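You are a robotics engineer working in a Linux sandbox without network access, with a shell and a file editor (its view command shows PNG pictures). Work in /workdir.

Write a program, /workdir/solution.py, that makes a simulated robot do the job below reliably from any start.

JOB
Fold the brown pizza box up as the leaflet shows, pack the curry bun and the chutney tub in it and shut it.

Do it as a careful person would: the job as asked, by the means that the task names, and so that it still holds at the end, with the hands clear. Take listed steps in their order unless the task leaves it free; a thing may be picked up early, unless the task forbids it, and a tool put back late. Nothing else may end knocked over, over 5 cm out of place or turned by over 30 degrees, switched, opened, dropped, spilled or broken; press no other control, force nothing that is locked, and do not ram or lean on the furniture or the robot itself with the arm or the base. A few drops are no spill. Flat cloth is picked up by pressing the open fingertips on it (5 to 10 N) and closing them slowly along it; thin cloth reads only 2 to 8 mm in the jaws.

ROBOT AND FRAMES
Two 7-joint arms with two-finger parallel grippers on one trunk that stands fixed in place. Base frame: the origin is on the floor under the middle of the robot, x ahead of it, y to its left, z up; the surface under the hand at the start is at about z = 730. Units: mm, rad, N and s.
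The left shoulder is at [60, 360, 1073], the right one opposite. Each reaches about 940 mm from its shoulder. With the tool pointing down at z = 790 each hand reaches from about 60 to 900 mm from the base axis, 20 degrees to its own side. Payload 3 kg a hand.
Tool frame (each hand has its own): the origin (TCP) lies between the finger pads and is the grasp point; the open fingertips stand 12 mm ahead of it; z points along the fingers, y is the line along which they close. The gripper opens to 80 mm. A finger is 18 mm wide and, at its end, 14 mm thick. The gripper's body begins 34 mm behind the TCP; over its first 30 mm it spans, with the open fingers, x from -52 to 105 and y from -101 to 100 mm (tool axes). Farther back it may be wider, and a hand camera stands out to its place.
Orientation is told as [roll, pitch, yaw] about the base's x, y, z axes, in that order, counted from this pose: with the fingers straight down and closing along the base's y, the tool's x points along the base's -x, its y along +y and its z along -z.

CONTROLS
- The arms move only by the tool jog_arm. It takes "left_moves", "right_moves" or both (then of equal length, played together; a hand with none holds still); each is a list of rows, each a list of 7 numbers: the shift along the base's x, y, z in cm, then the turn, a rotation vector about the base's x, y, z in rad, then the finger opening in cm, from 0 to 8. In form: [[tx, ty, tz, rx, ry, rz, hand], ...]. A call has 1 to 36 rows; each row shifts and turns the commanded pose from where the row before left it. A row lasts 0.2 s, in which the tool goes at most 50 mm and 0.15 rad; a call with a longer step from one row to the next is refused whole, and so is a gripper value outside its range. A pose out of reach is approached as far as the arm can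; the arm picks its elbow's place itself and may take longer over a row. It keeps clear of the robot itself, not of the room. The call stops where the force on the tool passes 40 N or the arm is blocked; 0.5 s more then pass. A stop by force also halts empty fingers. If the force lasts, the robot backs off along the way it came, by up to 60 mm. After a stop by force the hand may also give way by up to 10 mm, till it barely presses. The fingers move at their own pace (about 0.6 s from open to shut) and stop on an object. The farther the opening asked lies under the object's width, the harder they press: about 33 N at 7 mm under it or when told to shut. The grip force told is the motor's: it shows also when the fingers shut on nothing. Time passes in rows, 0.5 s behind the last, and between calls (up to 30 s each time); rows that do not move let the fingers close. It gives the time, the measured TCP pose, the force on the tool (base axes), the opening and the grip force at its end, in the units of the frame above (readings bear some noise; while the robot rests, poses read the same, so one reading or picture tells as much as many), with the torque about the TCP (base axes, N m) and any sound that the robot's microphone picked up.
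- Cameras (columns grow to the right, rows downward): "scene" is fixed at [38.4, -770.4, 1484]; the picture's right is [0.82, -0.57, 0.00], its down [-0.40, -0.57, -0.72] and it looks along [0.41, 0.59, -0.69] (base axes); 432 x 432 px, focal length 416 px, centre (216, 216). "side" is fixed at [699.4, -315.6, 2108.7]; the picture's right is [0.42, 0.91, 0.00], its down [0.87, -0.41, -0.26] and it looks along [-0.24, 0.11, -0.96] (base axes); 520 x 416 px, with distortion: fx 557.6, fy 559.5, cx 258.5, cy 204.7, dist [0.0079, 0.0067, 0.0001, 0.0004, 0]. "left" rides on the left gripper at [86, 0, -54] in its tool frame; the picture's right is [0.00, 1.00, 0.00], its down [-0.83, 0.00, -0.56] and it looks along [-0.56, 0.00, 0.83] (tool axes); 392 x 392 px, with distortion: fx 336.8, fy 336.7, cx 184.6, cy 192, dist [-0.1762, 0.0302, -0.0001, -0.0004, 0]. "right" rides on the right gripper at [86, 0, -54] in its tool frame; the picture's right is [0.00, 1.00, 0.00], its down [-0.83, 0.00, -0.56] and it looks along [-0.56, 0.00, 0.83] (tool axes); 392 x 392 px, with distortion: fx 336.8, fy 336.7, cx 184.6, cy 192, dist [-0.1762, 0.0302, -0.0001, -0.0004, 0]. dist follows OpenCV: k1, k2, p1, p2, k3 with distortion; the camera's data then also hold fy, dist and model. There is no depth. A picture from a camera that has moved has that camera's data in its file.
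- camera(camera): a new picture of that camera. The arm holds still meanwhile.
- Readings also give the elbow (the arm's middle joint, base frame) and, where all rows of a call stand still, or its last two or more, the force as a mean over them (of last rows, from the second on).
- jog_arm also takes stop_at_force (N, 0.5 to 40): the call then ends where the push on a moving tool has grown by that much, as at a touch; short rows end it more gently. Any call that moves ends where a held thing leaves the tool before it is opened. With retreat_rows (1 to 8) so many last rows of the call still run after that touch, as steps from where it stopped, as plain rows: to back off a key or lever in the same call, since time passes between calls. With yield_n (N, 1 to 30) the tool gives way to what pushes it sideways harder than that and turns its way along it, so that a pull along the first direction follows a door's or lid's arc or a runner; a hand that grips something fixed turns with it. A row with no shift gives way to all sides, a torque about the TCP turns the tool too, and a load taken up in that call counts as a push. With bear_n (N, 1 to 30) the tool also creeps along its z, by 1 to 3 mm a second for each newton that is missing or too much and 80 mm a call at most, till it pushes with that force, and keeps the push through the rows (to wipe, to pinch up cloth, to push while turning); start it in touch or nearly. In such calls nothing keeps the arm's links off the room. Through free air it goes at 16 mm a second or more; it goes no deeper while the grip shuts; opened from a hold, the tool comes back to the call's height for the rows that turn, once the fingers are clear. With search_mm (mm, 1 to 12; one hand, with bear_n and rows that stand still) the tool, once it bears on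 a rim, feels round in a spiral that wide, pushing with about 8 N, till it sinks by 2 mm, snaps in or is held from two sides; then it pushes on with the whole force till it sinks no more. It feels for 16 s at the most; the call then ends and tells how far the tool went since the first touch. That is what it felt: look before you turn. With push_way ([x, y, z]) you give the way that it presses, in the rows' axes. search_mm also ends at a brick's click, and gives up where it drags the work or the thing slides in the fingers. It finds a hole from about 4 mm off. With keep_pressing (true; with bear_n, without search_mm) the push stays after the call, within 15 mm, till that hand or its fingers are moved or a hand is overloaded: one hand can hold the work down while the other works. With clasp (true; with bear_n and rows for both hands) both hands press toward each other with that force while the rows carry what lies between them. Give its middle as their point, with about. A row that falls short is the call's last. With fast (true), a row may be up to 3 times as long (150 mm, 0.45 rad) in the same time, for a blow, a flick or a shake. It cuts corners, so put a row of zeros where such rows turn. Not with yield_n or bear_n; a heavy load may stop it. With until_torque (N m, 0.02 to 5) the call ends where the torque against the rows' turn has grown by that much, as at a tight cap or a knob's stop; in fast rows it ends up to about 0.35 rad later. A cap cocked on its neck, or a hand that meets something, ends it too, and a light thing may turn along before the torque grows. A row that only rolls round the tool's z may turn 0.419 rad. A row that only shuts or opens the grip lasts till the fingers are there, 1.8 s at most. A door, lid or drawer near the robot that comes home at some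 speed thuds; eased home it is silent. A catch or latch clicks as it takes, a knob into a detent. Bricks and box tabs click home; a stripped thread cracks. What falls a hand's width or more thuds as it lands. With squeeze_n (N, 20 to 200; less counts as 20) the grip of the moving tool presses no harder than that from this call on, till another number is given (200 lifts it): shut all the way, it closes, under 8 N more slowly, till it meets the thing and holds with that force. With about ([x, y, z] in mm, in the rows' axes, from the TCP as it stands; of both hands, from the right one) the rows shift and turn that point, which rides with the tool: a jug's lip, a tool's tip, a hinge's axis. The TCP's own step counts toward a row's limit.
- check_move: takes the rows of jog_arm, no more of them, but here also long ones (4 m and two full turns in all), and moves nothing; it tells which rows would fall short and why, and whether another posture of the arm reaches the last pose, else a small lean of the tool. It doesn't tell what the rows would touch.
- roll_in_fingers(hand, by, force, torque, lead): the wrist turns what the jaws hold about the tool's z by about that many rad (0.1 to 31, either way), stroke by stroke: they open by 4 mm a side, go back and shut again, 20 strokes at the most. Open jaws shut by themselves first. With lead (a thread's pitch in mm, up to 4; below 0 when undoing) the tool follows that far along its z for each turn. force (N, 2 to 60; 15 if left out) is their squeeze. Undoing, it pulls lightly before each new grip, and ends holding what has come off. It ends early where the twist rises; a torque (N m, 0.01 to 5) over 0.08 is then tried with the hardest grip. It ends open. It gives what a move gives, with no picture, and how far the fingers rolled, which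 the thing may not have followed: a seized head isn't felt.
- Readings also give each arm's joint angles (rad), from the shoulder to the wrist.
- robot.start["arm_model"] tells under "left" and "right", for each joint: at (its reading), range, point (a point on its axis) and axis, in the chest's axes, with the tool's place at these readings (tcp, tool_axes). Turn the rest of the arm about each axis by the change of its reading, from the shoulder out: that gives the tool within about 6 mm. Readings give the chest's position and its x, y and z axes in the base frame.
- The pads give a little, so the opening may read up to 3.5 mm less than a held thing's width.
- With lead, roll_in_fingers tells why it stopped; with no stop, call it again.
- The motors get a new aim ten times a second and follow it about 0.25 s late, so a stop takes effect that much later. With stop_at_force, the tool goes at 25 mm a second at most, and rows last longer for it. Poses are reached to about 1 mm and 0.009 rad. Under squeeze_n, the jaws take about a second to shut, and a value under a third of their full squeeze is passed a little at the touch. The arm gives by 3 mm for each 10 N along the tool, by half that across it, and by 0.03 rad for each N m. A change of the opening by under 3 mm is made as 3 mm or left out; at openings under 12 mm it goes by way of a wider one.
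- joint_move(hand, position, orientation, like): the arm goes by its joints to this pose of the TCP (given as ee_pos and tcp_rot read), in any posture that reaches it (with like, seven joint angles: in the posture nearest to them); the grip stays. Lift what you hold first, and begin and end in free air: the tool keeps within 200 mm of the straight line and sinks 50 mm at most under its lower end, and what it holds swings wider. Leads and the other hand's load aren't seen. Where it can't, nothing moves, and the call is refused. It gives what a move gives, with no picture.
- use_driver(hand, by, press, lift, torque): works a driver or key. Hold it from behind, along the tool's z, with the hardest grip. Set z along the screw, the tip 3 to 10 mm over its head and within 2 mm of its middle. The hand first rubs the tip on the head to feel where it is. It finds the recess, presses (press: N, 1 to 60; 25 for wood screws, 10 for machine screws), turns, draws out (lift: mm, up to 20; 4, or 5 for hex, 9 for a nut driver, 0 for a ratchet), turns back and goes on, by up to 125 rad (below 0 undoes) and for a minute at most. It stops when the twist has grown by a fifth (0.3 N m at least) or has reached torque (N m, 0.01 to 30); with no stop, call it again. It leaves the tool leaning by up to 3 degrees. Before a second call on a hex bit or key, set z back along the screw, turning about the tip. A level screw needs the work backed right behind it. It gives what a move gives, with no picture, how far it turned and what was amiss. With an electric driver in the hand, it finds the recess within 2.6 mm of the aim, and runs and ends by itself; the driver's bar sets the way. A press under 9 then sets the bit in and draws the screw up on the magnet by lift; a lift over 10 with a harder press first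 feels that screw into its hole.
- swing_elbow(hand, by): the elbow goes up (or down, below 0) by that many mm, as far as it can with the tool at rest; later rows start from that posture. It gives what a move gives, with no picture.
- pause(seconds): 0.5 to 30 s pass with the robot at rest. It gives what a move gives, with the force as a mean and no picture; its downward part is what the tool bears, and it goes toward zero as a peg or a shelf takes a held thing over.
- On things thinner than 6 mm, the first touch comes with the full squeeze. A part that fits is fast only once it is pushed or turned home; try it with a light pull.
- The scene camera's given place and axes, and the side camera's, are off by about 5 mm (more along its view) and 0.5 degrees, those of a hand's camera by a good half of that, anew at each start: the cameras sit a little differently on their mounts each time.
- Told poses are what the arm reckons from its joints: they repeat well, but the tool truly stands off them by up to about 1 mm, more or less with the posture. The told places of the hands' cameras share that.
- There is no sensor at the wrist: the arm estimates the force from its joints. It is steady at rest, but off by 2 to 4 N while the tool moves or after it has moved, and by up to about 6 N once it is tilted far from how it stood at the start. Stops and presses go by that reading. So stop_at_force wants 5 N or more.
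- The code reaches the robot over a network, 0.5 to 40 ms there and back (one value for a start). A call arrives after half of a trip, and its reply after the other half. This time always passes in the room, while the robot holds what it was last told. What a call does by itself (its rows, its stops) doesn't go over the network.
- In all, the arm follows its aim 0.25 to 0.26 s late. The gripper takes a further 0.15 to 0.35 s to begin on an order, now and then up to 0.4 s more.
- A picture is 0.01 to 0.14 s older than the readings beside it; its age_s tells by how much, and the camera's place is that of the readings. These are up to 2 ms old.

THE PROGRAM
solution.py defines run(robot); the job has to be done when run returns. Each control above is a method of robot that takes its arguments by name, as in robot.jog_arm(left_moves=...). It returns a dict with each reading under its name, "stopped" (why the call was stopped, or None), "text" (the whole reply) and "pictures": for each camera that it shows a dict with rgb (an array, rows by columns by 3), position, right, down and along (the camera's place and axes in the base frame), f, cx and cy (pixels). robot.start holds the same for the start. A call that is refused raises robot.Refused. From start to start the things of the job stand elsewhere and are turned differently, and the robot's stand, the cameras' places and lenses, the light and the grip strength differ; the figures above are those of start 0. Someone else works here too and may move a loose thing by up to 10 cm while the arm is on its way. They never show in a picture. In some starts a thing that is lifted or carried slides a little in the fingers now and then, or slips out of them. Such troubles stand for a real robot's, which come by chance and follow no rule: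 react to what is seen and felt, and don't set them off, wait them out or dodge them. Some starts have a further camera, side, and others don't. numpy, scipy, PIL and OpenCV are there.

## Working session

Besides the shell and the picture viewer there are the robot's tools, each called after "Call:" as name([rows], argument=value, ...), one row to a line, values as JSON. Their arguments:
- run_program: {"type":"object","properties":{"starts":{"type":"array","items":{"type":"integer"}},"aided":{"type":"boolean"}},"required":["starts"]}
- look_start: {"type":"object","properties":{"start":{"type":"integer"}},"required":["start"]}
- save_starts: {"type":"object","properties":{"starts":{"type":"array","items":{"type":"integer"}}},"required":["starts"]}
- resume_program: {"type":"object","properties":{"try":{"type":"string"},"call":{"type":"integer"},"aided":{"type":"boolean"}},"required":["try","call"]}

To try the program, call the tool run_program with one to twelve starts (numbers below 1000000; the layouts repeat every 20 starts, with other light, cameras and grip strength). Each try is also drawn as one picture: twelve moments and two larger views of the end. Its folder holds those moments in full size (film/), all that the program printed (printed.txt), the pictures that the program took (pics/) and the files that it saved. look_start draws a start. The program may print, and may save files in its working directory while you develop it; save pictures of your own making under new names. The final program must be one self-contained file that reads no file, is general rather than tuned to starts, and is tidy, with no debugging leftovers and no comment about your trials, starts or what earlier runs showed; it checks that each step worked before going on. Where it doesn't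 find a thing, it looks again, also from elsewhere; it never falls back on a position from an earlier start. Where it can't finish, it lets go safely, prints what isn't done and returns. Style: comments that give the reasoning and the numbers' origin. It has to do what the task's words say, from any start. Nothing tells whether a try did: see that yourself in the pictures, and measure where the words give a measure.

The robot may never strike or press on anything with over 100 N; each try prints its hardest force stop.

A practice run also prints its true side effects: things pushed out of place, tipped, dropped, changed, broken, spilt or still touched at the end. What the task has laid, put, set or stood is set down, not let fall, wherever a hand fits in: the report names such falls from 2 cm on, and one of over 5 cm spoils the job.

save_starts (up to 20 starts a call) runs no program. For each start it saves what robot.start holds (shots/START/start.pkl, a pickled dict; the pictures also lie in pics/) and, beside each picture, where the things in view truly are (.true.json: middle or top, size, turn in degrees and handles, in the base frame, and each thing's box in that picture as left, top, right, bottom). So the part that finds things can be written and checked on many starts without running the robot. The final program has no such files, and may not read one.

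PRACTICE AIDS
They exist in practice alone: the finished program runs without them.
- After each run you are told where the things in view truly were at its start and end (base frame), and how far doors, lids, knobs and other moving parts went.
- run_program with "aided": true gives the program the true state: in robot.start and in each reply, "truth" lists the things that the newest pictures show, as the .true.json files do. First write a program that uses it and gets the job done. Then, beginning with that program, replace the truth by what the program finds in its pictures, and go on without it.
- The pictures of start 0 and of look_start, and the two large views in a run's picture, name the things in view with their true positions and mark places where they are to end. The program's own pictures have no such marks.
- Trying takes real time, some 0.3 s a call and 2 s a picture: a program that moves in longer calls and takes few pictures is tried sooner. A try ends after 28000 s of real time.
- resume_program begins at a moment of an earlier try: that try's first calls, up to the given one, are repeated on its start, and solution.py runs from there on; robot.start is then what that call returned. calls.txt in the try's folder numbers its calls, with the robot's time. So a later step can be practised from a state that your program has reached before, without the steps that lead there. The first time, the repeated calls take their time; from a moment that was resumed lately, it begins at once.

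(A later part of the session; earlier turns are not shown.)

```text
truly, at the end (base frame, mm): brown pizza box middle [413.0, -71.0, 731.0], turned -179.0 degrees; curry bun middle [390.0, -77.0, 748.0], turned -179.0 degrees; brown pizza box inside top [413.0, -73.0, 733.0], turned -179.0 degrees; chutney tub middle [453.0, -76.0, 747.0], turned -77.0 degrees; brown pizza box wall top middle [412.0, 18.0, 775.0], turned to 79.9 degrees (shut 90.0, open 0.0); brown pizza box front wall middle [412.0, 21.0, 753.0], turned to 89.4 degrees (shut 90.0, open 0.0); brown pizza box inner wall middle [412.0, 14.0, 755.0], turned to 99.0 degrees (shut 90.0, open 0.0); brown pizza box lid flap middle [412.0, 9.0, 757.0], turned to 86.6 degrees (shut 90.0, open 0.0); brown pizza box back wall middle [415.0, -164.0, 753.0], turned to 87.1 degrees (shut 90.0, open 0.0); brown pizza box left front ear middle [472.0, 18.0, 753.0], turned to 89.5 degrees (shut 90.0, open 0.0); brown pizza box right front ear middle [353.0, 17.0, 753.0], turned to 89.5 degrees (shut 90.0, open 0.0); brown pizza box left back ear middle [477.0, -158.0, 753.0], turned to 89.8 degrees (shut 90.0, open 0.0); brown pizza box right back ear middle [352.0, -160.0, 753.0], turned to 89.5 degrees (shut 90.0, open 0.0); brown pizza box lid middle [414.0, -78.0, 774.0], turned to 92.9 degrees (shut 90.0, open 0.0); serving board middle [471.0, 185.0, 736.0], turned -77.0 degrees; brown pizza box left lid wing middle [495.0, -74.0, 758.0], turned to 90.0 degrees (shut 90.0, open 0.0)
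truly, parts that move: brown pizza box left back ear turns from 90 (shut) to 0 (open) degrees: 0 at the start, 0 to 160.8 on the way, 89.8 at the end; brown pizza box left lid wing turns from 90 (shut) to 0 (open) degrees: 0 at the start, 0 to 157.8 on the way, 90 at the end; brown pizza box left side turns from 90 (shut) to 0 (open) degrees: 0 at the start, 0 to 116.2 on the way, 89 at the end; brown pizza box back wall turns from 90 (shut) to 0 (open) degrees: -0 at the start, -0.4 to 90.8 on the way, 87.1 at the end; brown pizza box lid turns from 90 (shut) to 0 (open) degrees: 0 at the start, -1.1 to 92.9 on the way, 92.9 at the end; brown pizza box lid flap turns from 90 (shut) to 0 (open) degrees: 0 at the start, 0 to 139.6 on the way, 86.6 at the end; brown pizza box right lid wing turns from 90 (shut) to 0 (open) degrees: 0 at the start, 0 to 160.7 on the way, 96 at the end; brown pizza box left front ear turns from 90 (shut) to 0 (open) degrees: -0 at the start, -0 to 115.6 on the way, 89.5 at the end
The box is folded, packed and shut.

start 55: the program ran to its end; ended at 904 s after 481 calls; force stops 2, the hardest at 40 N; side effects: bun box lid is still touched; picture: runs/094_start55/film.png
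truly, at the start (base frame, mm): brown pizza box middle [417.0, -200.0, 731.0], turned -174.0 degrees; curry bun middle [332.0, 136.0, 757.0], turned 101.0 degrees; brown pizza box inside top [417.0, -202.0, 733.0], turned -174.0 degrees; chutney tub middle [440.0, 156.0, 756.0], turned 101.0 degrees; pizza box leaflet middle [673.0, -322.0, 863.0], turned -95.0 degrees; brown pizza box left back ear middle [536.0, -301.0, 731.0], turned to 0.0 degrees (shut 90.0, open 0.0); brown pizza box left side middle [525.0, -189.0, 731.0], turned to 0.0 degrees (shut 90.0, open 0.0); brown pizza box left lid wing middle [539.0, -413.0, 731.0], turned to 0.0 degrees (shut 90.0, open 0.0); brown pizza box back wall middle [429.0, -313.0, 731.0], turned to -0.0 degrees (shut 90.0, open 0.0); brown pizza box lid middle [440.0, -421.0, 731.0], turned to 0.0 degrees (shut 90.0, open 0.0); serving board middle [372.0, 144.0, 736.0], turned 101.0 degrees; brown pizza box left front ear middle [512.0, -74.0, 731.0], turned to -0.0 degrees (shut 90.0, open 0.0); hand mill leaflet middle [927.0, -470.0, 863.0], turned -90.0 degrees; brown pizza box lid flap middle [451.0, -523.0, 731.0], turned to 0.0 degrees (shut 90.0, open 0.0); brown pizza box front wall middle [405.0, -88.0, 731.0], turned to -0.0 degrees (shut 90.0, open 0.0); brown pizza box inner wall middle [400.0, -39.0, 731.0], turned to 0.0 degrees (shut 90.0, open 0.0)
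truly, at the end (base frame, mm): brown pizza box middle [409.0, -56.0, 731.0], turned -177.0 degrees; curry bun middle [386.0, -63.0, 748.0], turned 4.0 degrees; brown pizza box inside top [410.0, -58.0, 733.0], turned -177.0 degrees; chutney tub middle [451.0, -62.0, 747.0], turned 104.0 degrees; brown pizza box lid middle [413.0, -133.0, 847.0], turned to 55.5 degrees (shut 90.0, open 0.0); brown pizza box wall top middle [405.0, 32.0, 775.0], turned to 81.0 degrees (shut 90.0, open 0.0); brown pizza box right lid wing middle [333.0, -121.0, 843.0], turned to 97.7 degrees (shut 90.0, open 0.0); brown pizza box left lid wing middle [495.0, -113.0, 843.0], turned to 88.7 degrees (shut 90.0, open 0.0); brown pizza box lid flap middle [411.0, -80.0, 923.0], turned to 71.5 degrees (shut 90.0, open 0.0); brown pizza box front wall middle [405.0, 35.0, 753.0], turned to 89.4 degrees (shut 90.0, open 0.0); brown pizza box back wall middle [414.0, -159.0, 750.0], turned to 59.5 degrees (shut 90.0, open 0.0); brown pizza box inner wall middle [406.0, 28.0, 754.0], turned to 98.0 degrees (shut 90.0, open 0.0); brown pizza box left front ear middle [465.0, 35.0, 754.0], turned to 89.5 degrees (shut 90.0, open 0.0); brown pizza box right front ear middle [346.0, 29.0, 753.0], turned to 89.5 degrees (shut 90.0, open 0.0); brown pizza box right back ear middle [351.0, -145.0, 753.0], turned to 96.4 degrees (shut 90.0, open 0.0); brown pizza box left back ear middle [476.0, -139.0, 753.0], turned to 97.0 degrees (shut 90.0, open 0.0)
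truly, parts that move: brown pizza box left back ear turns from 90 (shut) to 0 (open) degrees: 0 at the start, 0 to 163.6 on the way, 97 at the end; brown pizza box left side turns from 90 (shut) to 0 (open) degrees: 0 at the start, 0 to 115.6 on the way, 88.8 at the end; brown pizza box left lid wing turns from 90 (shut) to 0 (open) degrees: 0 at the start, 0 to 154.8 on the way, 88.7 at the end; brown pizza box back wall turns from 90 (shut) to 0 (open) degrees: -0 at the start, -0.6 to 90.8 on the way, 59.5 at the end; brown pizza box lid turns from 90 (shut) to 0 (open) degrees: 0 at the start, -0.9 to 82.6 on the way, 55.5 at the end; brown pizza box left front ear turns from 90 (shut) to 0 (open) degrees: -0 at the start, -0 to 108.1 on the way, 89.5 at the end; brown pizza box lid flap turns from 90 (shut) to 0 (open) degrees: 0 at the start, 0 to 141.8 on the way, 71.5 at the end; brown pizza box front wall turns from 90 (shut) to 0 (open) degrees: -0 at the start, -0.1 to 93.3 on the way, 89.4 at the end
Could not fold the near side up: stopped in row 2 (right hand): the force on the tool passed its limit at 40 N (the readings are from after the stop); the commanded pose is now the measured one
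Could not lock the inner wall: stopped in row 2 (left hand): the force on the tool passed its limit at 40 N (the readings are from after the stop); the commanded pose is now the measured one
The lid does not go down: stopped in row 6 (right hand): the force on the tool changed by as much as was asked; the commanded pose now lies on the row's line, as far along as the tool got
The lid does not go down: stopped in row 5 (right hand): the force on the tool changed by as much as was asked; the commanded pose now lies on the row's line, as far along as the tool got
The lid does not go down: stopped in row 5 (right hand): the force on the tool changed by as much as was asked; the commanded pose now lies on the row's line, as far along as the tool got
Could not shut the box: the lid does not stay down
Could not shut the box: stopped in row 15 (right hand): the force on the tool changed by as much as was asked; the commanded pose now lies on the row's line, as far along as the tool got
Could not shut the box: stopped in row 14 (right hand): the force on the tool changed by as much as was asked; the commanded pose now lies on the row's line, as far along as the tool got
Not done: shut the box

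start 78: the program ran to its end; ended at 866 s after 434 calls; force stops 0; side effects: none; picture: runs/094_start78/film.png
truly, at the start (base frame, mm): brown pizza box middle [423.0, 32.0, 732.0], turned -178.0 degrees; curry bun middle [452.0, 289.0, 757.0], turned 120.0 degrees; brown pizza box inside top [423.0, 31.0, 733.0], turned -178.0 degrees; chutney tub middle [547.0, 345.0, 757.0], turned 120.0 degrees; pizza box leaflet middle [665.0, -155.0, 863.0], turned -92.0 degrees; serving board middle [487.0, 310.0, 736.0], turned 120.0 degrees; brown pizza box left back ear middle [535.0, -76.0, 731.0], turned to 0.0 degrees (shut 90.0, open 0.0); brown pizza box inner wall middle [417.0, 195.0, 731.0], turned to -0.0 degrees (shut 90.0, open 0.0); brown pizza box left side middle [531.0, 37.0, 731.0], turned to 0.0 degrees (shut 90.0, open 0.0); brown pizza box wall top middle [418.0, 171.0, 732.0], turned to -0.0 degrees (shut 90.0, open 0.0); brown pizza box front wall middle [419.0, 146.0, 732.0], turned to 0.0 degrees (shut 90.0, open 0.0); brown pizza box left lid wing middle [530.0, -188.0, 731.0], turned to 0.0 degrees (shut 90.0, open 0.0); brown pizza box right front ear middle [311.0, 144.0, 732.0], turned to -0.0 degrees (shut 90.0, open 0.0); brown pizza box left front ear middle [526.0, 152.0, 732.0], turned to -0.0 degrees (shut 90.0, open 0.0); brown pizza box back wall middle [427.0, -81.0, 731.0], turned to 0.0 degrees (shut 90.0, open 0.0); lunch jar leaflet middle [927.0, 170.0, 863.0], turned -90.0 degrees
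truly, at the end (base frame, mm): brown pizza box middle [410.0, 4.0, 731.0], turned -179.0 degrees; curry bun middle [386.0, 0.0, 748.0], turned 0.0 degrees; brown pizza box inside top [410.0, 3.0, 733.0], turned -179.0 degrees; chutney tub middle [448.0, -2.0, 747.0], turned 125.0 degrees; brown pizza box wall top middle [409.0, 93.0, 775.0], turned to 79.7 degrees (shut 90.0, open 0.0); brown pizza box front wall middle [409.0, 96.0, 753.0], turned to 89.4 degrees (shut 90.0, open 0.0); brown pizza box lid flap middle [409.0, 85.0, 758.0], turned to 86.8 degrees (shut 90.0, open 0.0); brown pizza box inner wall middle [409.0, 89.0, 755.0], turned to 99.2 degrees (shut 90.0, open 0.0); brown pizza box back wall middle [412.0, -88.0, 753.0], turned to 87.2 degrees (shut 90.0, open 0.0); brown pizza box right front ear middle [349.0, 92.0, 753.0], turned to 89.5 degrees (shut 90.0, open 0.0); brown pizza box left front ear middle [468.0, 94.0, 753.0], turned to 89.5 degrees (shut 90.0, open 0.0); brown pizza box left back ear middle [474.0, -83.0, 753.0], turned to 90.2 degrees (shut 90.0, open 0.0); brown pizza box right back ear middle [349.0, -85.0, 753.0], turned to 89.6 degrees (shut 90.0, open 0.0); brown pizza box lid middle [410.0, -3.0, 775.0], turned to 92.7 degrees (shut 90.0, open 0.0); brown pizza box right lid wing middle [331.0, -1.0, 758.0], turned to 100.5 degrees (shut 90.0, open 0.0); brown pizza box left lid wing middle [492.0, 2.0, 758.0], turned to 90.4 degrees (shut 90.0, open 0.0)
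truly, parts that move: brown pizza box left back ear turns from 90 (shut) to 0 (open) degrees: 0 at the start, 0 to 164.1 on the way, 90.2 at the end; brown pizza box inner wall turns from 90 (shut) to 0 (open) degrees: -0 at the start, -0.1 to 108.9 on the way, 99.2 at the end; brown pizza box left side turns from 90 (shut) to 0 (open) degrees: 0 at the start, 0 to 115.7 on the way, 89 at the end; brown pizza box wall top turns from 90 (shut) to 0 (open) degrees: -0 at the start, -1.8 to 92.3 on the way, 79.7 at the end; brown pizza box front wall turns from 90 (shut) to 0 (open) degrees: 0 at the start, -0.1 to 95.6 on the way, 89.4 at the end; brown pizza box left lid wing turns from 90 (shut) to 0 (open) degrees: 0 at the start, 0 to 159.8 on the way, 90.4 at the end; brown pizza box right front ear turns from 90 (shut) to 0 (open) degrees: -0 at the start, -0 to 121.1 on the way, 89.5 at the end; brown pizza box left front ear turns from 90 (shut) to 0 (open) degrees: -0 at the start, -0 to 115.8 on the way, 89.5 at the end
Could not lock the inner wall: right hand out of reach, approached as far as the arm can: row 3 (row 3: the arm would meet the other arm; short by 3.0 mm and 0.0 rad)
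Could not pack the curry bun: it does not lie still
The box is folded, packed and shut.

start 45: the program ran to its end; ended at 746 s after 394 calls; force stops 0; side effects: none; picture: runs/094_start45/film.png
truly, at the start (base frame, mm): brown pizza box middle [444.0, -151.0, 732.0], turned 162.0 degrees; curry bun middle [394.0, 92.0, 757.0], turned 144.0 degrees; brown pizza box inside top [444.0, -153.0, 733.0], turned 162.0 degrees; chutney tub middle [459.0, 181.0, 757.0], turned 144.0 degrees; pizza box leaflet middle [707.0, -298.0, 863.0], turned -89.0 degrees; brown pizza box left back ear middle [512.0, -292.0, 732.0], turned to 0.0 degrees (shut 90.0, open 0.0); brown pizza box left lid wing middle [469.0, -395.0, 732.0], turned to 0.0 degrees (shut 90.0, open 0.0); brown pizza box back wall middle [409.0, -259.0, 732.0], turned to 0.0 degrees (shut 90.0, open 0.0); brown pizza box left side middle [547.0, -185.0, 732.0], turned to -0.0 degrees (shut 90.0, open 0.0); brown pizza box lid middle [376.0, -362.0, 732.0], turned to 0.0 degrees (shut 90.0, open 0.0); brown pizza box lid flap middle [344.0, -460.0, 732.0], turned to 0.0 degrees (shut 90.0, open 0.0); serving board middle [418.0, 125.0, 736.0], turned 144.0 degrees; brown pizza box right lid wing middle [281.0, -334.0, 731.0], turned to 0.0 degrees (shut 90.0, open 0.0); brown pizza box right back ear middle [307.0, -225.0, 731.0], turned to 0.0 degrees (shut 90.0, open 0.0); brown pizza box left front ear middle [582.0, -75.0, 732.0], turned to -0.0 degrees (shut 90.0, open 0.0); teal t-shirt middle [471.0, 490.0, 752.0], its own corners (two of the hem, then the upper outer ends) [[421.0, 467.0, 733.0], [476.0, 496.0, 732.0], [504.0, 428.0, 731.0], [428.0, 605.0, 731.0]],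 the middle of its top edge [517.0, 525.0, 732.0], 22% lying open
truly, at the end (base frame, mm): brown pizza box middle [405.0, -104.0, 731.0], turned -180.0 degrees; curry bun middle [383.0, -108.0, 748.0], turned 179.0 degrees; brown pizza box inside top [405.0, -106.0, 733.0], turned -180.0 degrees; chutney tub middle [445.0, -111.0, 747.0], turned 145.0 degrees; brown pizza box wall top middle [404.0, -15.0, 775.0], turned to 79.9 degrees (shut 90.0, open 0.0); brown pizza box front wall middle [404.0, -12.0, 753.0], turned to 89.4 degrees (shut 90.0, open 0.0); brown pizza box lid flap middle [404.0, -23.0, 757.0], turned to 88.9 degrees (shut 90.0, open 0.0); brown pizza box inner wall middle [404.0, -19.0, 755.0], turned to 99.0 degrees (shut 90.0, open 0.0); brown pizza box back wall middle [405.0, -196.0, 753.0], turned to 89.0 degrees (shut 90.0, open 0.0); brown pizza box left front ear middle [464.0, -15.0, 753.0], turned to 89.5 degrees (shut 90.0, open 0.0); brown pizza box right front ear middle [344.0, -16.0, 753.0], turned to 89.5 degrees (shut 90.0, open 0.0); serving board middle [418.0, 128.0, 736.0], turned 143.0 degrees; brown pizza box right back ear middle [343.0, -192.0, 753.0], turned to 90.6 degrees (shut 90.0, open 0.0); brown pizza box left back ear middle [468.0, -192.0, 753.0], turned to 89.7 degrees (shut 90.0, open 0.0); brown pizza box lid middle [405.0, -110.0, 775.0], turned to 91.0 degrees (shut 90.0, open 0.0); brown pizza box right lid wing middle [325.0, -107.0, 758.0], turned to 97.1 degrees (shut 90.0, open 0.0)
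truly, parts that move: brown pizza box left back ear turns from 90 (shut) to 0 (open) degrees: 0 at the start, 0 to 163.3 on the way, 89.7 at the end; brown pizza box left lid wing turns from 90 (shut) to 0 (open) degrees: 0 at the start, 0 to 157.8 on the way, 90.5 at the end; brown pizza box back wall turns from 90 (shut) to 0 (open) degrees: 0 at the start, -0.3 to 90.8 on the way, 89 at the end; brown pizza box left side turns from 90 (shut) to 0 (open) degrees: -0 at the start, -0 to 115.3 on the way, 89 at the end; brown pizza box lid turns from 90 (shut) to 0 (open) degrees: 0 at the start, -0.7 to 91 on the way, 91 at the end; brown pizza box lid flap turns from 90 (shut) to 0 (open) degrees: 0 at the start, 0 to 138.9 on the way, 88.9 at the end; brown pizza box right lid wing turns from 90 (shut) to 0 (open) degrees: 0 at the start, 0 to 162.3 on the way, 97.1 at the end; brown pizza box right back ear turns from 90 (shut) to 0 (open) degrees: 0 at the start, 0 to 161.7 on the way, 90.6 at the end
The lid does not go down: stopped in row 5 (right hand): the force on the tool changed by as much as was asked; the commanded pose now lies on the row's line, as far along as the tool got
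The box is folded, packed and shut.

start 47: the program ran to its end; ended at 912 s after 476 calls; force stops 1, the hardest at 40 N; side effects: bun box lid is still touched; picture: runs/094_start47/film.png
truly, at the start (base frame, mm): brown pizza box middle [524.0, -155.0, 731.0], turned 179.0 degrees; curry bun middle [511.0, 248.0, 757.0], turned 77.0 degrees; brown pizza box inside top [524.0, -157.0, 733.0], turned 179.0 degrees; chutney tub middle [618.0, 224.0, 756.0], turned 77.0 degrees; pizza box leaflet middle [757.0, -209.0, 863.0], turned -92.0 degrees; brown pizza box back wall middle [522.0, -268.0, 731.0], turned to -0.0 degrees (shut 90.0, open 0.0); serving board middle [550.0, 239.0, 736.0], turned 77.0 degrees; brown pizza box left side middle [632.0, -157.0, 731.0], turned to 0.0 degrees (shut 90.0, open 0.0); brown pizza box left back ear middle [630.0, -269.0, 731.0], turned to 0.0 degrees (shut 90.0, open 0.0); brown pizza box right side middle [416.0, -153.0, 731.0], turned to 0.0 degrees (shut 90.0, open 0.0); brown pizza box right back ear middle [414.0, -266.0, 731.0], turned to 0.0 degrees (shut 90.0, open 0.0); brown pizza box front wall middle [526.0, -42.0, 731.0], turned to -0.0 degrees (shut 90.0, open 0.0); brown pizza box left front ear middle [634.0, -41.0, 731.0], turned to -0.0 degrees (shut 90.0, open 0.0); brown pizza box lid middle [521.0, -376.0, 731.0], turned to 0.0 degrees (shut 90.0, open 0.0); brown pizza box wall top middle [526.0, -17.0, 731.0], turned to 0.0 degrees (shut 90.0, open 0.0); brown pizza box left lid wing middle [619.0, -381.0, 731.0], turned to 0.0 degrees (shut 90.0, open 0.0)
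truly, at the end (base frame, mm): brown pizza box middle [440.0, -69.0, 731.0], turned -177.0 degrees; curry bun middle [417.0, -76.0, 748.0], turned 2.0 degrees; brown pizza box inside top [440.0, -71.0, 733.0], turned -177.0 degrees; chutney tub middle [479.0, -78.0, 747.0], turned 81.0 degrees; brown pizza box lid middle [444.0, -149.0, 848.0], turned to 54.4 degrees (shut 90.0, open 0.0); brown pizza box wall top middle [435.0, 19.0, 775.0], turned to 81.6 degrees (shut 90.0, open 0.0); brown pizza box right lid wing middle [364.0, -137.0, 844.0], turned to 98.2 degrees (shut 90.0, open 0.0); brown pizza box left lid wing middle [526.0, -129.0, 844.0], turned to 88.6 degrees (shut 90.0, open 0.0); brown pizza box back wall middle [446.0, -172.0, 750.0], turned to 58.5 degrees (shut 90.0, open 0.0); brown pizza box front wall middle [435.0, 23.0, 753.0], turned to 89.4 degrees (shut 90.0, open 0.0); brown pizza box lid flap middle [442.0, -99.0, 927.0], turned to 69.5 degrees (shut 90.0, open 0.0); brown pizza box inner wall middle [436.0, 16.0, 754.0], turned to 97.4 degrees (shut 90.0, open 0.0); brown pizza box right back ear middle [382.0, -158.0, 753.0], turned to 96.3 degrees (shut 90.0, open 0.0); brown pizza box left back ear middle [507.0, -151.0, 753.0], turned to 97.0 degrees (shut 90.0, open 0.0); brown pizza box left front ear middle [495.0, 22.0, 754.0], turned to 89.5 degrees (shut 90.0, open 0.0); brown pizza box right front ear middle [376.0, 16.0, 753.0], turned to 89.5 degrees (shut 90.0, open 0.0)
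truly, parts that move: brown pizza box back wall turns from 90 (shut) to 0 (open) degrees: -0 at the start, -0.5 to 90.8 on the way, 58.5 at the end; brown pizza box left side turns from 90 (shut) to 0 (open) degrees: 0 at the start, 0 to 116.2 on the way, 88.7 at the end; brown pizza box left back ear turns from 90 (shut) to 0 (open) degrees: 0 at the start, 0 to 163.4 on the way, 97 at the end; brown pizza box right side turns from 90 (shut) to 0 (open) degrees: 0 at the start, 0 to 118.7 on the way, 89.7 at the end; brown pizza box right back ear turns from 90 (shut) to 0 (open) degrees: 0 at the start, 0 to 162.7 on the way, 96.3 at the end; brown pizza box front wall turns from 90 (shut) to 0 (open) degrees: -0 at the start, -0.1 to 95.7 on the way, 89.4 at the end; brown pizza box left front ear turns from 90 (shut) to 0 (open) degrees: -0 at the start, -0 to 114.9 on the way, 89.5 at the end; brown pizza box lid turns from 90 (shut) to 0 (open) degrees: 0 at the start, -1 to 82.7 on the way, 54.4 at the end
Could not fold the far side up: stopped in row 5 (right hand): the force on the tool passed its limit at 40 N (the readings are from after the stop); the commanded pose is now the measured one
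Could not pack the curry bun: it does not lie still
The lid does not go down: stopped in row 6 (right hand): the force on the tool changed by as much as was asked; the commanded pose now lies on the row's line, as far along as the tool got
The lid does not go down: stopped in row 6 (right hand): the force on the tool changed by as much as was asked; the commanded pose now lies on the row's line, as far along as the tool got
The lid does not go down: stopped in row 6 (right hand): the force on the tool changed by as much as was asked; the commanded pose now lies on the row's line, as far along as the tool got
Could not shut the box: the lid does not stay down
Could not shut the box: stopped in row 15 (right hand): the force on the tool changed by as much as was asked; the commanded pose now lies on the row's line, as far along as the tool got
Could not shut the box: stopped in row 15 (right hand): the force on the tool changed by as much as was asked; the commanded pose now lies on the row's line, as far along as the tool got
Not done: shut the box

start 32: the program ran to its end; ended at 858 s after 460 calls; force stops 0; side effects: none; picture: runs/094_start32/film.png
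truly, at the start (base frame, mm): brown pizza box middle [425.0, -134.0, 731.0], turned 177.0 degrees; curry bun middle [390.0, 137.0, 757.0], turned 112.0 degrees; brown pizza box inside top [425.0, -135.0, 733.0], turned 177.0 degrees; chutney tub middle [492.0, 179.0, 756.0], turned 112.0 degrees; pizza box leaflet middle [728.0, -242.0, 863.0], turned -90.0 degrees; brown pizza box left lid wing middle [513.0, -362.0, 731.0], turned to 0.0 degrees (shut 90.0, open 0.0); brown pizza box left back ear middle [528.0, -251.0, 731.0], turned to 0.0 degrees (shut 90.0, open 0.0); brown pizza box lid middle [415.0, -355.0, 731.0], turned to 0.0 degrees (shut 90.0, open 0.0); brown pizza box back wall middle [420.0, -247.0, 731.0], turned to -0.0 degrees (shut 90.0, open 0.0); brown pizza box left side middle [533.0, -139.0, 731.0], turned to 0.0 degrees (shut 90.0, open 0.0); brown pizza box lid flap middle [410.0, -458.0, 731.0], turned to 0.0 degrees (shut 90.0, open 0.0); serving board middle [427.0, 152.0, 736.0], turned 112.0 degrees; brown pizza box right lid wing middle [316.0, -353.0, 731.0], turned to 0.0 degrees (shut 90.0, open 0.0); brown pizza box right back ear middle [312.0, -241.0, 731.0], turned to 0.0 degrees (shut 90.0, open 0.0); brown pizza box left front ear middle [539.0, -24.0, 731.0], turned to -0.0 degrees (shut 90.0, open 0.0); brown pizza box inner wall middle [433.0, 29.0, 731.0], turned to 0.0 degrees (shut 90.0, open 0.0)
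truly, at the end (base frame, mm): brown pizza box middle [445.0, -76.0, 731.0], turned 180.0 degrees; curry bun middle [422.0, -81.0, 748.0], turned -2.0 degrees; brown pizza box inside top [445.0, -78.0, 733.0], turned 180.0 degrees; chutney tub middle [484.0, -85.0, 747.0], turned 111.0 degrees; brown pizza box wall top middle [446.0, 13.0, 775.0], turned to 80.0 degrees (shut 90.0, open 0.0); brown pizza box front wall middle [446.0, 16.0, 753.0], turned to 89.4 degrees (shut 90.0, open 0.0); brown pizza box lid flap middle [446.0, 4.0, 758.0], turned to 87.0 degrees (shut 90.0, open 0.0); brown pizza box inner wall middle [446.0, 9.0, 755.0], turned to 98.9 degrees (shut 90.0, open 0.0); brown pizza box back wall middle [445.0, -169.0, 753.0], turned to 87.3 degrees (shut 90.0, open 0.0); brown pizza box left front ear middle [505.0, 12.0, 753.0], turned to 89.5 degrees (shut 90.0, open 0.0); brown pizza box right front ear middle [386.0, 13.0, 753.0], turned to 89.5 degrees (shut 90.0, open 0.0); serving board middle [427.0, 152.0, 736.0], turned 112.0 degrees; brown pizza box left back ear middle [507.0, -165.0, 753.0], turned to 90.0 degrees (shut 90.0, open 0.0); brown pizza box right back ear middle [382.0, -164.0, 753.0], turned to 89.8 degrees (shut 90.0, open 0.0); brown pizza box lid middle [445.0, -83.0, 775.0], turned to 92.4 degrees (shut 90.0, open 0.0); brown pizza box left lid wing middle [527.0, -81.0, 758.0], turned to 90.2 degrees (shut 90.0, open 0.0)
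truly, parts that move: brown pizza box left lid wing turns from 90 (shut) to 0 (open) degrees: 0 at the start, 0 to 157.5 on the way, 90.2 at the end; brown pizza box left back ear turns from 90 (shut) to 0 (open) degrees: 0 at the start, 0 to 160.4 on the way, 90 at the end; brown pizza box lid turns from 90 (shut) to 0 (open) degrees: 0 at the start, -0.7 to 92.4 on the way, 92.4 at the end; brown pizza box back wall turns from 90 (shut) to 0 (open) degrees: -0 at the start, -0.4 to 90.8 on the way, 87.3 at the end; brown pizza box left side turns from 90 (shut) to 0 (open) degrees: 0 at the start, 0 to 119 on the way, 89 at the end; brown pizza box lid flap turns from 90 (shut) to 0 (open) degrees: 0 at the start, 0 to 137.9 on the way, 87 at the end; brown pizza box right lid wing turns from 90 (shut) to 0 (open) degrees: 0 at the start, 0 to 159 on the way, 95 at the end; brown pizza box right back ear turns from 90 (shut) to 0 (open) degrees: 0 at the start, 0 to 164.4 on the way, 89.8 at the end
Could not pack the curry bun: it has slipped out of the jaws
The lid does not go down: stopped in row 5 (right hand): the force on the tool changed by as much as was asked; the commanded pose now lies on the row's line, as far along as the tool got
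The box is folded, packed and shut.

start 36: the program ran to its end; ended at 298 s after 178 calls; force stops 3, the hardest at 40 N; side effects: none; picture: runs/094_start36/film.png
truly, at the start (base frame, mm): brown pizza box middle [411.0, -132.0, 732.0], turned 171.0 degrees; curry bun middle [513.0, 169.0, 757.0], turned -58.0 degrees; brown pizza box inside top [411.0, -134.0, 733.0], turned 171.0 degrees; chutney tub middle [420.0, 110.0, 757.0], turned -58.0 degrees; serving board middle [479.0, 147.0, 736.0], turned -58.0 degrees; pizza box leaflet middle [719.0, -248.0, 863.0], turned -93.0 degrees; brown pizza box left side middle [518.0, -150.0, 732.0], turned to -0.0 degrees (shut 90.0, open 0.0); brown pizza box left back ear middle [499.0, -261.0, 732.0], turned to 0.0 degrees (shut 90.0, open 0.0); brown pizza box inner wall middle [438.0, 28.0, 731.0], turned to -0.0 degrees (shut 90.0, open 0.0); brown pizza box back wall middle [392.0, -244.0, 731.0], turned to 0.0 degrees (shut 90.0, open 0.0); brown pizza box wall top middle [434.0, 4.0, 732.0], turned to -0.0 degrees (shut 90.0, open 0.0); brown pizza box left lid wing middle [471.0, -369.0, 731.0], turned to 0.0 degrees (shut 90.0, open 0.0); brown pizza box left front ear middle [537.0, -36.0, 732.0], turned to -0.0 degrees (shut 90.0, open 0.0); brown pizza box front wall middle [430.0, -20.0, 732.0], turned to 0.0 degrees (shut 90.0, open 0.0); brown pizza box lid middle [375.0, -350.0, 731.0], turned to 0.0 degrees (shut 90.0, open 0.0); brown pizza box right front ear middle [324.0, 0.0, 732.0], turned to -0.0 degrees (shut 90.0, open 0.0)
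truly, at the end (base frame, mm): brown pizza box middle [438.0, -157.0, 732.0], turned -179.0 degrees; curry bun middle [574.0, 92.0, 745.0], turned -53.0 degrees; brown pizza box inside top [438.0, -159.0, 733.0], turned -179.0 degrees; chutney tub middle [455.0, 79.0, 756.0], turned -61.0 degrees; brown pizza box left back ear middle [512.0, -249.0, 761.0], turned to 77.7 degrees (shut 90.0, open 0.0); brown pizza box right back ear middle [366.0, -253.0, 760.0], turned to 72.8 degrees (shut 90.0, open 0.0); brown pizza box back wall middle [439.0, -270.0, 732.0], turned to 0.1 degrees (shut 90.0, open 0.0); brown pizza box inner wall middle [436.0, 6.0, 732.0], turned to 0.1 degrees (shut 90.0, open 0.0); brown pizza box wall top middle [436.0, -19.0, 732.0], turned to -0.1 degrees (shut 90.0, open 0.0); brown pizza box right front ear middle [362.0, -53.0, 759.0], turned to 52.4 degrees (shut 90.0, open 0.0); brown pizza box front wall middle [436.0, -44.0, 732.0], turned to 0.0 degrees (shut 90.0, open 0.0); serving board middle [487.0, 146.0, 736.0], turned -54.0 degrees; brown pizza box lid middle [440.0, -378.0, 732.0], turned to -0.2 degrees (shut 90.0, open 0.0); brown pizza box left side middle [533.0, -156.0, 751.0], turned to 66.6 degrees (shut 90.0, open 0.0); brown pizza box right side middle [343.0, -158.0, 752.0], turned to 68.9 degrees (shut 90.0, open 0.0); brown pizza box left front ear middle [512.0, -51.0, 760.0], turned to 52.0 degrees (shut 90.0, open 0.0)
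truly, parts that move: brown pizza box left side turns from 90 (shut) to 0 (open) degrees: -0 at the start, -0 to 115.3 on the way, 66.6 at the end; brown pizza box left back ear turns from 90 (shut) to 0 (open) degrees: 0 at the start, 0 to 147.9 on the way, 77.7 at the end; brown pizza box inner wall turns from 90 (shut) to 0 (open) degrees: -0 at the start, -0.1 to 0.1 on the way, 0.1 at the end; brown pizza box back wall turns from 90 (shut) to 0 (open) degrees: 0 at the start, -0.1 to 0.4 on the way, 0.1 at the end; brown pizza box wall top turns from 90 (shut) to 0 (open) degrees: -0 at the start, -0.1 to 0.2 on the way, -0.1 at the end; brown pizza box left lid wing turns from 90 (shut) to 0 (open) degrees: 0 at the start, 0 to 0 on the way, 0 at the end; brown pizza box left front ear turns from 90 (shut) to 0 (open) degrees: -0 at the start, -0 to 106 on the way, 52 at the end; brown pizza box front wall turns from 90 (shut) to 0 (open) degrees: 0 at the start, -0.1 to 0.1 on the way, 0 at the end
Could not fold the front wall up: stopped in row 8 (left hand): the force on the tool passed its limit at 40 N (the readings are from after the stop); the commanded pose is now the measured one
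Could not fold the front wall up: stopped in row 8 (left hand): the force on the tool passed its limit at 40 N (the readings are from after the stop); the commanded pose is now the measured one
Could not fold the front wall up: stopped in row 7 (left hand): the force on the tool passed its limit at 40 N (the readings are from after the stop); the commanded pose is now the measured one
Not done: fold the front wall up; lock the inner wall; set the back ears; bring the lid within reach; fold the near wing; fold the far wing; fold the flap; raise back wall and lid; pack the curry bun; pack the chutney tub; shut the box

start 53: the program ran to its end; ended at 778 s after 416 calls; force stops 0; side effects: none; picture: runs/094_start53/film.png
truly, at the start (base frame, mm): brown pizza box middle [510.0, -41.0, 731.0], turned 143.0 degrees; curry bun middle [637.0, 252.0, 757.0], turned -70.0 degrees; brown pizza box inside top [509.0, -42.0, 733.0], turned 143.0 degrees; chutney tub middle [533.0, 215.0, 756.0], turned -70.0 degrees; serving board middle [599.0, 238.0, 736.0], turned -70.0 degrees; brown pizza box left side middle [596.0, -106.0, 731.0], turned to 0.0 degrees (shut 90.0, open 0.0); pizza box leaflet middle [807.0, -156.0, 863.0], turned -87.0 degrees; brown pizza box left back ear middle [527.0, -196.0, 731.0], turned to 0.0 degrees (shut 90.0, open 0.0); brown pizza box left front ear middle [666.0, -15.0, 731.0], turned to -0.0 degrees (shut 90.0, open 0.0); brown pizza box back wall middle [441.0, -131.0, 731.0], turned to -0.0 degrees (shut 90.0, open 0.0); brown pizza box front wall middle [579.0, 49.0, 731.0], turned to -0.0 degrees (shut 90.0, open 0.0); brown pizza box wall top middle [594.0, 69.0, 731.0], turned to -0.0 degrees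 (shut 90.0, open 0.0); brown pizza box right front ear middle [494.0, 116.0, 731.0], turned to 0.0 degrees (shut 90.0, open 0.0); brown pizza box inner wall middle [609.0, 88.0, 731.0], turned to 0.0 degrees (shut 90.0, open 0.0); brown pizza box right side middle [424.0, 25.0, 731.0], turned to 0.0 degrees (shut 90.0, open 0.0); brown pizza box left lid wing middle [452.0, -279.0, 731.0], turned to 0.0 degrees (shut 90.0, open 0.0)
truly, at the end (base frame, mm): brown pizza box middle [441.0, -72.0, 731.0], turned -179.0 degrees; curry bun middle [419.0, -79.0, 748.0], turned -178.0 degrees; brown pizza box inside top [441.0, -74.0, 733.0], turned -179.0 degrees; chutney tub middle [482.0, -78.0, 747.0], turned -69.0 degrees; brown pizza box wall top middle [439.0, 16.0, 775.0], turned to 79.7 degrees (shut 90.0, open 0.0); brown pizza box front wall middle [439.0, 20.0, 753.0], turned to 89.4 degrees (shut 90.0, open 0.0); brown pizza box lid flap middle [439.0, 8.0, 758.0], turned to 86.8 degrees (shut 90.0, open 0.0); brown pizza box inner wall middle [439.0, 13.0, 755.0], turned to 99.2 degrees (shut 90.0, open 0.0); brown pizza box back wall middle [444.0, -165.0, 753.0], turned to 87.1 degrees (shut 90.0, open 0.0); brown pizza box left front ear middle [499.0, 18.0, 753.0], turned to 89.5 degrees (shut 90.0, open 0.0); brown pizza box right front ear middle [379.0, 15.0, 753.0], turned to 89.5 degrees (shut 90.0, open 0.0); brown pizza box left back ear middle [506.0, -159.0, 753.0], turned to 89.8 degrees (shut 90.0, open 0.0); brown pizza box right back ear middle [381.0, -162.0, 753.0], turned to 89.6 degrees (shut 90.0, open 0.0); brown pizza box lid middle [441.0, -79.0, 775.0], turned to 92.6 degrees (shut 90.0, open 0.0); brown pizza box left lid wing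 middle [523.0, -74.0, 758.0], turned to 90.2 degrees (shut 90.0, open 0.0); brown pizza box right lid wing middle [361.0, -78.0, 758.0], turned to 95.8 degrees (shut 90.0, open 0.0)
truly, parts that move: brown pizza box left side turns from 90 (shut) to 0 (open) degrees: 0 at the start, 0 to 114 on the way, 89 at the end; brown pizza box left back ear turns from 90 (shut) to 0 (open) degrees: 0 at the start, 0 to 161.9 on the way, 89.8 at the end; brown pizza box left front ear turns from 90 (shut) to 0 (open) degrees: -0 at the start, -0 to 111.9 on the way, 89.5 at the end; brown pizza box back wall turns from 90 (shut) to 0 (open) degrees: -0 at the start, -0.4 to 90.8 on the way, 87.1 at the end; brown pizza box front wall turns from 90 (shut) to 0 (open) degrees: -0 at the start, -0 to 94.2 on the way, 89.4 at the end; brown pizza box wall top turns from 90 (shut) to 0 (open) degrees: -0 at the start, -1 to 96.9 on the way, 79.7 at the end; brown pizza box right front ear turns from 90 (shut) to 0 (open) degrees: 0 at the start, 0 to 116.6 on the way, 89.5 at the end; brown pizza box inner wall turns from 90 (shut) to 0 (open) degrees: 0 at the start, 0 to 108.6 on the way, 99.2 at the end
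The lid does not go down: stopped in row 5 (right hand): the force on the tool changed by as much as was asked; the commanded pose now lies on the row's line, as far along as the tool got
The lid does not go down: stopped in row 5 (right hand): the force on the tool changed by as much as was asked; the commanded pose now lies on the row's line, as far along as the tool got
The box is folded, packed and shut.

start 59: the program ran to its end; ended at 763 s after 400 calls; force stops 0; side effects: none; picture: runs/094_start59/film.png
truly, at the start (base frame, mm): brown pizza box middle [424.0, -155.0, 731.0], turned -152.0 degrees; curry bun middle [517.0, 104.0, 757.0], turned -110.0 degrees; brown pizza box inside top [425.0, -156.0, 733.0], turned -152.0 degrees; chutney tub middle [414.0, 142.0, 756.0], turned -110.0 degrees; brown pizza box left lid wing middle [617.0, -305.0, 731.0], turned to 0.0 degrees (shut 90.0, open 0.0); brown pizza box lid middle [529.0, -350.0, 731.0], turned to 0.0 degrees (shut 90.0, open 0.0); brown pizza box lid flap middle [579.0, -441.0, 731.0], turned to 0.0 degrees (shut 90.0, open 0.0); brown pizza box left back ear middle [573.0, -203.0, 731.0], turned to 0.0 degrees (shut 90.0, open 0.0); brown pizza box back wall middle [478.0, -255.0, 731.0], turned to -0.0 degrees (shut 90.0, open 0.0); pizza box leaflet middle [762.0, -167.0, 863.0], turned -89.0 degrees; brown pizza box right lid wing middle [444.0, -399.0, 731.0], turned to 0.0 degrees (shut 90.0, open 0.0); brown pizza box right back ear middle [383.0, -305.0, 731.0], turned to 0.0 degrees (shut 90.0, open 0.0); brown pizza box left side middle [519.0, -103.0, 731.0], turned to 0.0 degrees (shut 90.0, open 0.0); serving board middle [480.0, 118.0, 736.0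], turned -110.0 degrees; brown pizza box right side middle [329.0, -206.0, 731.0], turned to 0.0 degrees (shut 90.0, open 0.0); hand mill leaflet middle [977.0, -420.0, 863.0], turned -90.0 degrees
truly, at the end (base frame, mm): brown pizza box middle [410.0, -105.0, 731.0], turned -179.0 degrees; curry bun middle [388.0, -112.0, 748.0], turned -179.0 degrees; brown pizza box inside top [410.0, -106.0, 733.0], turned -179.0 degrees; chutney tub middle [452.0, -109.0, 747.0], turned -108.0 degrees; brown pizza box wall top middle [408.0, -16.0, 775.0], turned to 80.5 degrees (shut 90.0, open 0.0); brown pizza box front wall middle [408.0, -13.0, 753.0], turned to 89.4 degrees (shut 90.0, open 0.0); brown pizza box lid flap middle [409.0, -24.0, 758.0], turned to 89.3 degrees (shut 90.0, open 0.0); brown pizza box inner wall middle [409.0, -20.0, 754.0], turned to 98.4 degrees (shut 90.0, open 0.0); brown pizza box back wall middle [412.0, -197.0, 753.0], turned to 89.1 degrees (shut 90.0, open 0.0); brown pizza box right front ear middle [349.0, -17.0, 753.0], turned to 89.5 degrees (shut 90.0, open 0.0); brown pizza box left front ear middle [468.0, -15.0, 753.0], turned to 89.5 degrees (shut 90.0, open 0.0); brown pizza box right back ear middle [350.0, -192.0, 753.0], turned to 94.7 degrees (shut 90.0, open 0.0); brown pizza box left back ear middle [475.0, -190.0, 753.0], turned to 94.6 degrees (shut 90.0, open 0.0); brown pizza box lid middle [410.0, -110.0, 775.0], turned to 90.6 degrees (shut 90.0, open 0.0); serving board middle [480.0, 118.0, 736.0], turned -110.0 degrees; brown pizza box right lid wing middle [330.0, -109.0, 759.0], turned to 96.2 degrees (shut 90.0, open 0.0)
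truly, parts that move: brown pizza box left lid wing turns from 90 (shut) to 0 (open) degrees: 0 at the start, 0 to 162.2 on the way, 90.1 at the end; brown pizza box lid turns from 90 (shut) to 0 (open) degrees: 0 at the start, -1.1 to 90.6 on the way, 90.6 at the end; brown pizza box lid flap turns from 90 (shut) to 0 (open) degrees: 0 at the start, -0.1 to 142.2 on the way, 89.3 at the end; brown pizza box left back ear turns from 90 (shut) to 0 (open) degrees: 0 at the start, 0 to 162.9 on the way, 94.6 at the end; brown pizza box back wall turns from 90 (shut) to 0 (open) degrees: -0 at the start, -0.5 to 90.8 on the way, 89.1 at the end; brown pizza box right lid wing turns from 90 (shut) to 0 (open) degrees: 0 at the start, 0 to 160.6 on the way, 96.2 at the end; brown pizza box right back ear turns from 90 (shut) to 0 (open) degrees: 0 at the start, 0 to 164.2 on the way, 94.7 at the end; brown pizza box left side turns from 90 (shut) to 0 (open) degrees: 0 at the start, 0 to 116.1 on the way, 88.9 at the end
The lid does not go down: stopped in row 5 (right hand): the force on the tool changed by as much as was asked; the commanded pose now lies on the row's line, as far along as the tool got
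The lid does not go down: stopped in row 6 (right hand): the force on the tool changed by as much as was asked; the commanded pose now lies on the row's line, as far along as the tool got
The box is folded, packed and shut.

start 44: the program ran to its end; ended at 848 s after 433 calls; force stops 0; side effects: bun box lid is still touched; picture: runs/094_start44/film.png
truly, at the start (base frame, mm): brown pizza box middle [441.0, -192.0, 731.0], turned 177.0 degrees; curry bun middle [603.0, 105.0, 757.0], turned 141.0 degrees; brown pizza box inside top [441.0, -194.0, 733.0], turned 177.0 degrees; chutney tub middle [672.0, 191.0, 756.0], turned 141.0 degrees; serving board middle [628.0, 136.0, 736.0], turned 141.0 degrees; pizza box leaflet middle [787.0, -308.0, 863.0], turned -98.0 degrees; brown pizza box left back ear middle [543.0, -310.0, 731.0], turned to 0.0 degrees (shut 90.0, open 0.0); brown pizza box left side middle [549.0, -198.0, 731.0], turned to 0.0 degrees (shut 90.0, open 0.0); teal t-shirt middle [571.0, 490.0, 752.0], its own corners (two of the hem, then the upper outer ends) [[521.0, 467.0, 733.0], [576.0, 496.0, 732.0], [604.0, 428.0, 731.0], [528.0, 605.0, 731.0]], the middle of its top edge [617.0, 525.0, 732.0], 22% lying open; brown pizza box back wall middle [435.0, -305.0, 731.0], turned to -0.0 degrees (shut 90.0, open 0.0); brown pizza box left lid wing middle [528.0, -421.0, 731.0], turned to 0.0 degrees (shut 90.0, open 0.0); brown pizza box left front ear middle [554.0, -82.0, 731.0], turned to -0.0 degrees (shut 90.0, open 0.0); brown pizza box lid middle [430.0, -413.0, 731.0], turned to 0.0 degrees (shut 90.0, open 0.0); brown pizza box front wall middle [446.0, -79.0, 731.0], turned to -0.0 degrees (shut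 90.0, open 0.0); brown pizza box wall top middle [448.0, -54.0, 731.0], turned to -0.0 degrees (shut 90.0, open 0.0); brown pizza box right back ear middle [327.0, -299.0, 731.0], turned to 0.0 degrees (shut 90.0, open 0.0)
truly, at the end (base frame, mm): brown pizza box middle [437.0, -77.0, 731.0], turned -179.0 degrees; curry bun middle [414.0, -83.0, 748.0], turned 180.0 degrees; brown pizza box inside top [437.0, -78.0, 733.0], turned -179.0 degrees; chutney tub middle [477.0, -84.0, 747.0], turned 142.0 degrees; brown pizza box lid middle [437.0, -157.0, 848.0], turned to 55.2 degrees (shut 90.0, open 0.0); brown pizza box wall top middle [436.0, 12.0, 775.0], turned to 80.2 degrees (shut 90.0, open 0.0); brown pizza box right lid wing middle [357.0, -142.0, 844.0], turned to 96.2 degrees (shut 90.0, open 0.0); brown pizza box left lid wing middle [520.0, -140.0, 844.0], turned to 89.2 degrees (shut 90.0, open 0.0); brown pizza box lid flap middle [437.0, -106.0, 926.0], turned to 71.0 degrees (shut 90.0, open 0.0); brown pizza box back wall middle [438.0, -180.0, 750.0], turned to 57.9 degrees (shut 90.0, open 0.0); brown pizza box front wall middle [436.0, 15.0, 753.0], turned to 89.4 degrees (shut 90.0, open 0.0); brown pizza box inner wall middle [436.0, 8.0, 755.0], turned to 98.7 degrees (shut 90.0, open 0.0); brown pizza box left front ear middle [496.0, 12.0, 754.0], turned to 89.5 degrees (shut 90.0, open 0.0); brown pizza box left back ear middle [500.0, -161.0, 754.0], turned to 97.3 degrees (shut 90.0, open 0.0); brown pizza box right front ear middle [376.0, 11.0, 754.0], turned to 89.5 degrees (shut 90.0, open 0.0); brown pizza box right back ear middle [375.0, -163.0, 753.0], turned to 95.7 degrees (shut 90.0, open 0.0)
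truly, parts that move: brown pizza box left back ear turns from 90 (shut) to 0 (open) degrees: 0 at the start, 0 to 163.7 on the way, 97.3 at the end; brown pizza box left side turns from 90 (shut) to 0 (open) degrees: 0 at the start, 0 to 117.2 on the way, 88.6 at the end; brown pizza box back wall turns from 90 (shut) to 0 (open) degrees: -0 at the start, -0.3 to 90.8 on the way, 57.9 at the end; brown pizza box left lid wing turns from 90 (shut) to 0 (open) degrees: 0 at the start, 0 to 154.2 on the way, 89.2 at the end; brown pizza box left front ear turns from 90 (shut) to 0 (open) degrees: -0 at the start, -0 to 103.6 on the way, 89.5 at the end; brown pizza box lid turns from 90 (shut) to 0 (open) degrees: 0 at the start, -0.9 to 86.1 on the way, 55.2 at the end; brown pizza box front wall turns from 90 (shut) to 0 (open) degrees: -0 at the start, -0.1 to 94.5 on the way, 89.4 at the end; brown pizza box wall top turns from 90 (shut) to 0 (open) degrees: -0 at the start, -0.5 to 97 on the way, 80.2 at the end
The lid does not go down: stopped in row 6 (right hand): the force on the tool changed by as much as was asked; the commanded pose now lies on the row's line, as far along as the tool got
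The lid does not go down: stopped in row 6 (right hand): the force on the tool changed by as much as was asked; the commanded pose now lies on the row's line, as far along as the tool got
Could not shut the box: the lid does not stay down
Could not shut the box: stopped in row 14 (right hand): the force on the tool changed by as much as was asked; the commanded pose now lies on the row's line, as far along as the tool got
Could not shut the box: stopped in row 14 (right hand): the force on the tool changed by as much as was asked; the commanded pose now lies on the row's line, as far along as the tool got
Not done: shut the box
```

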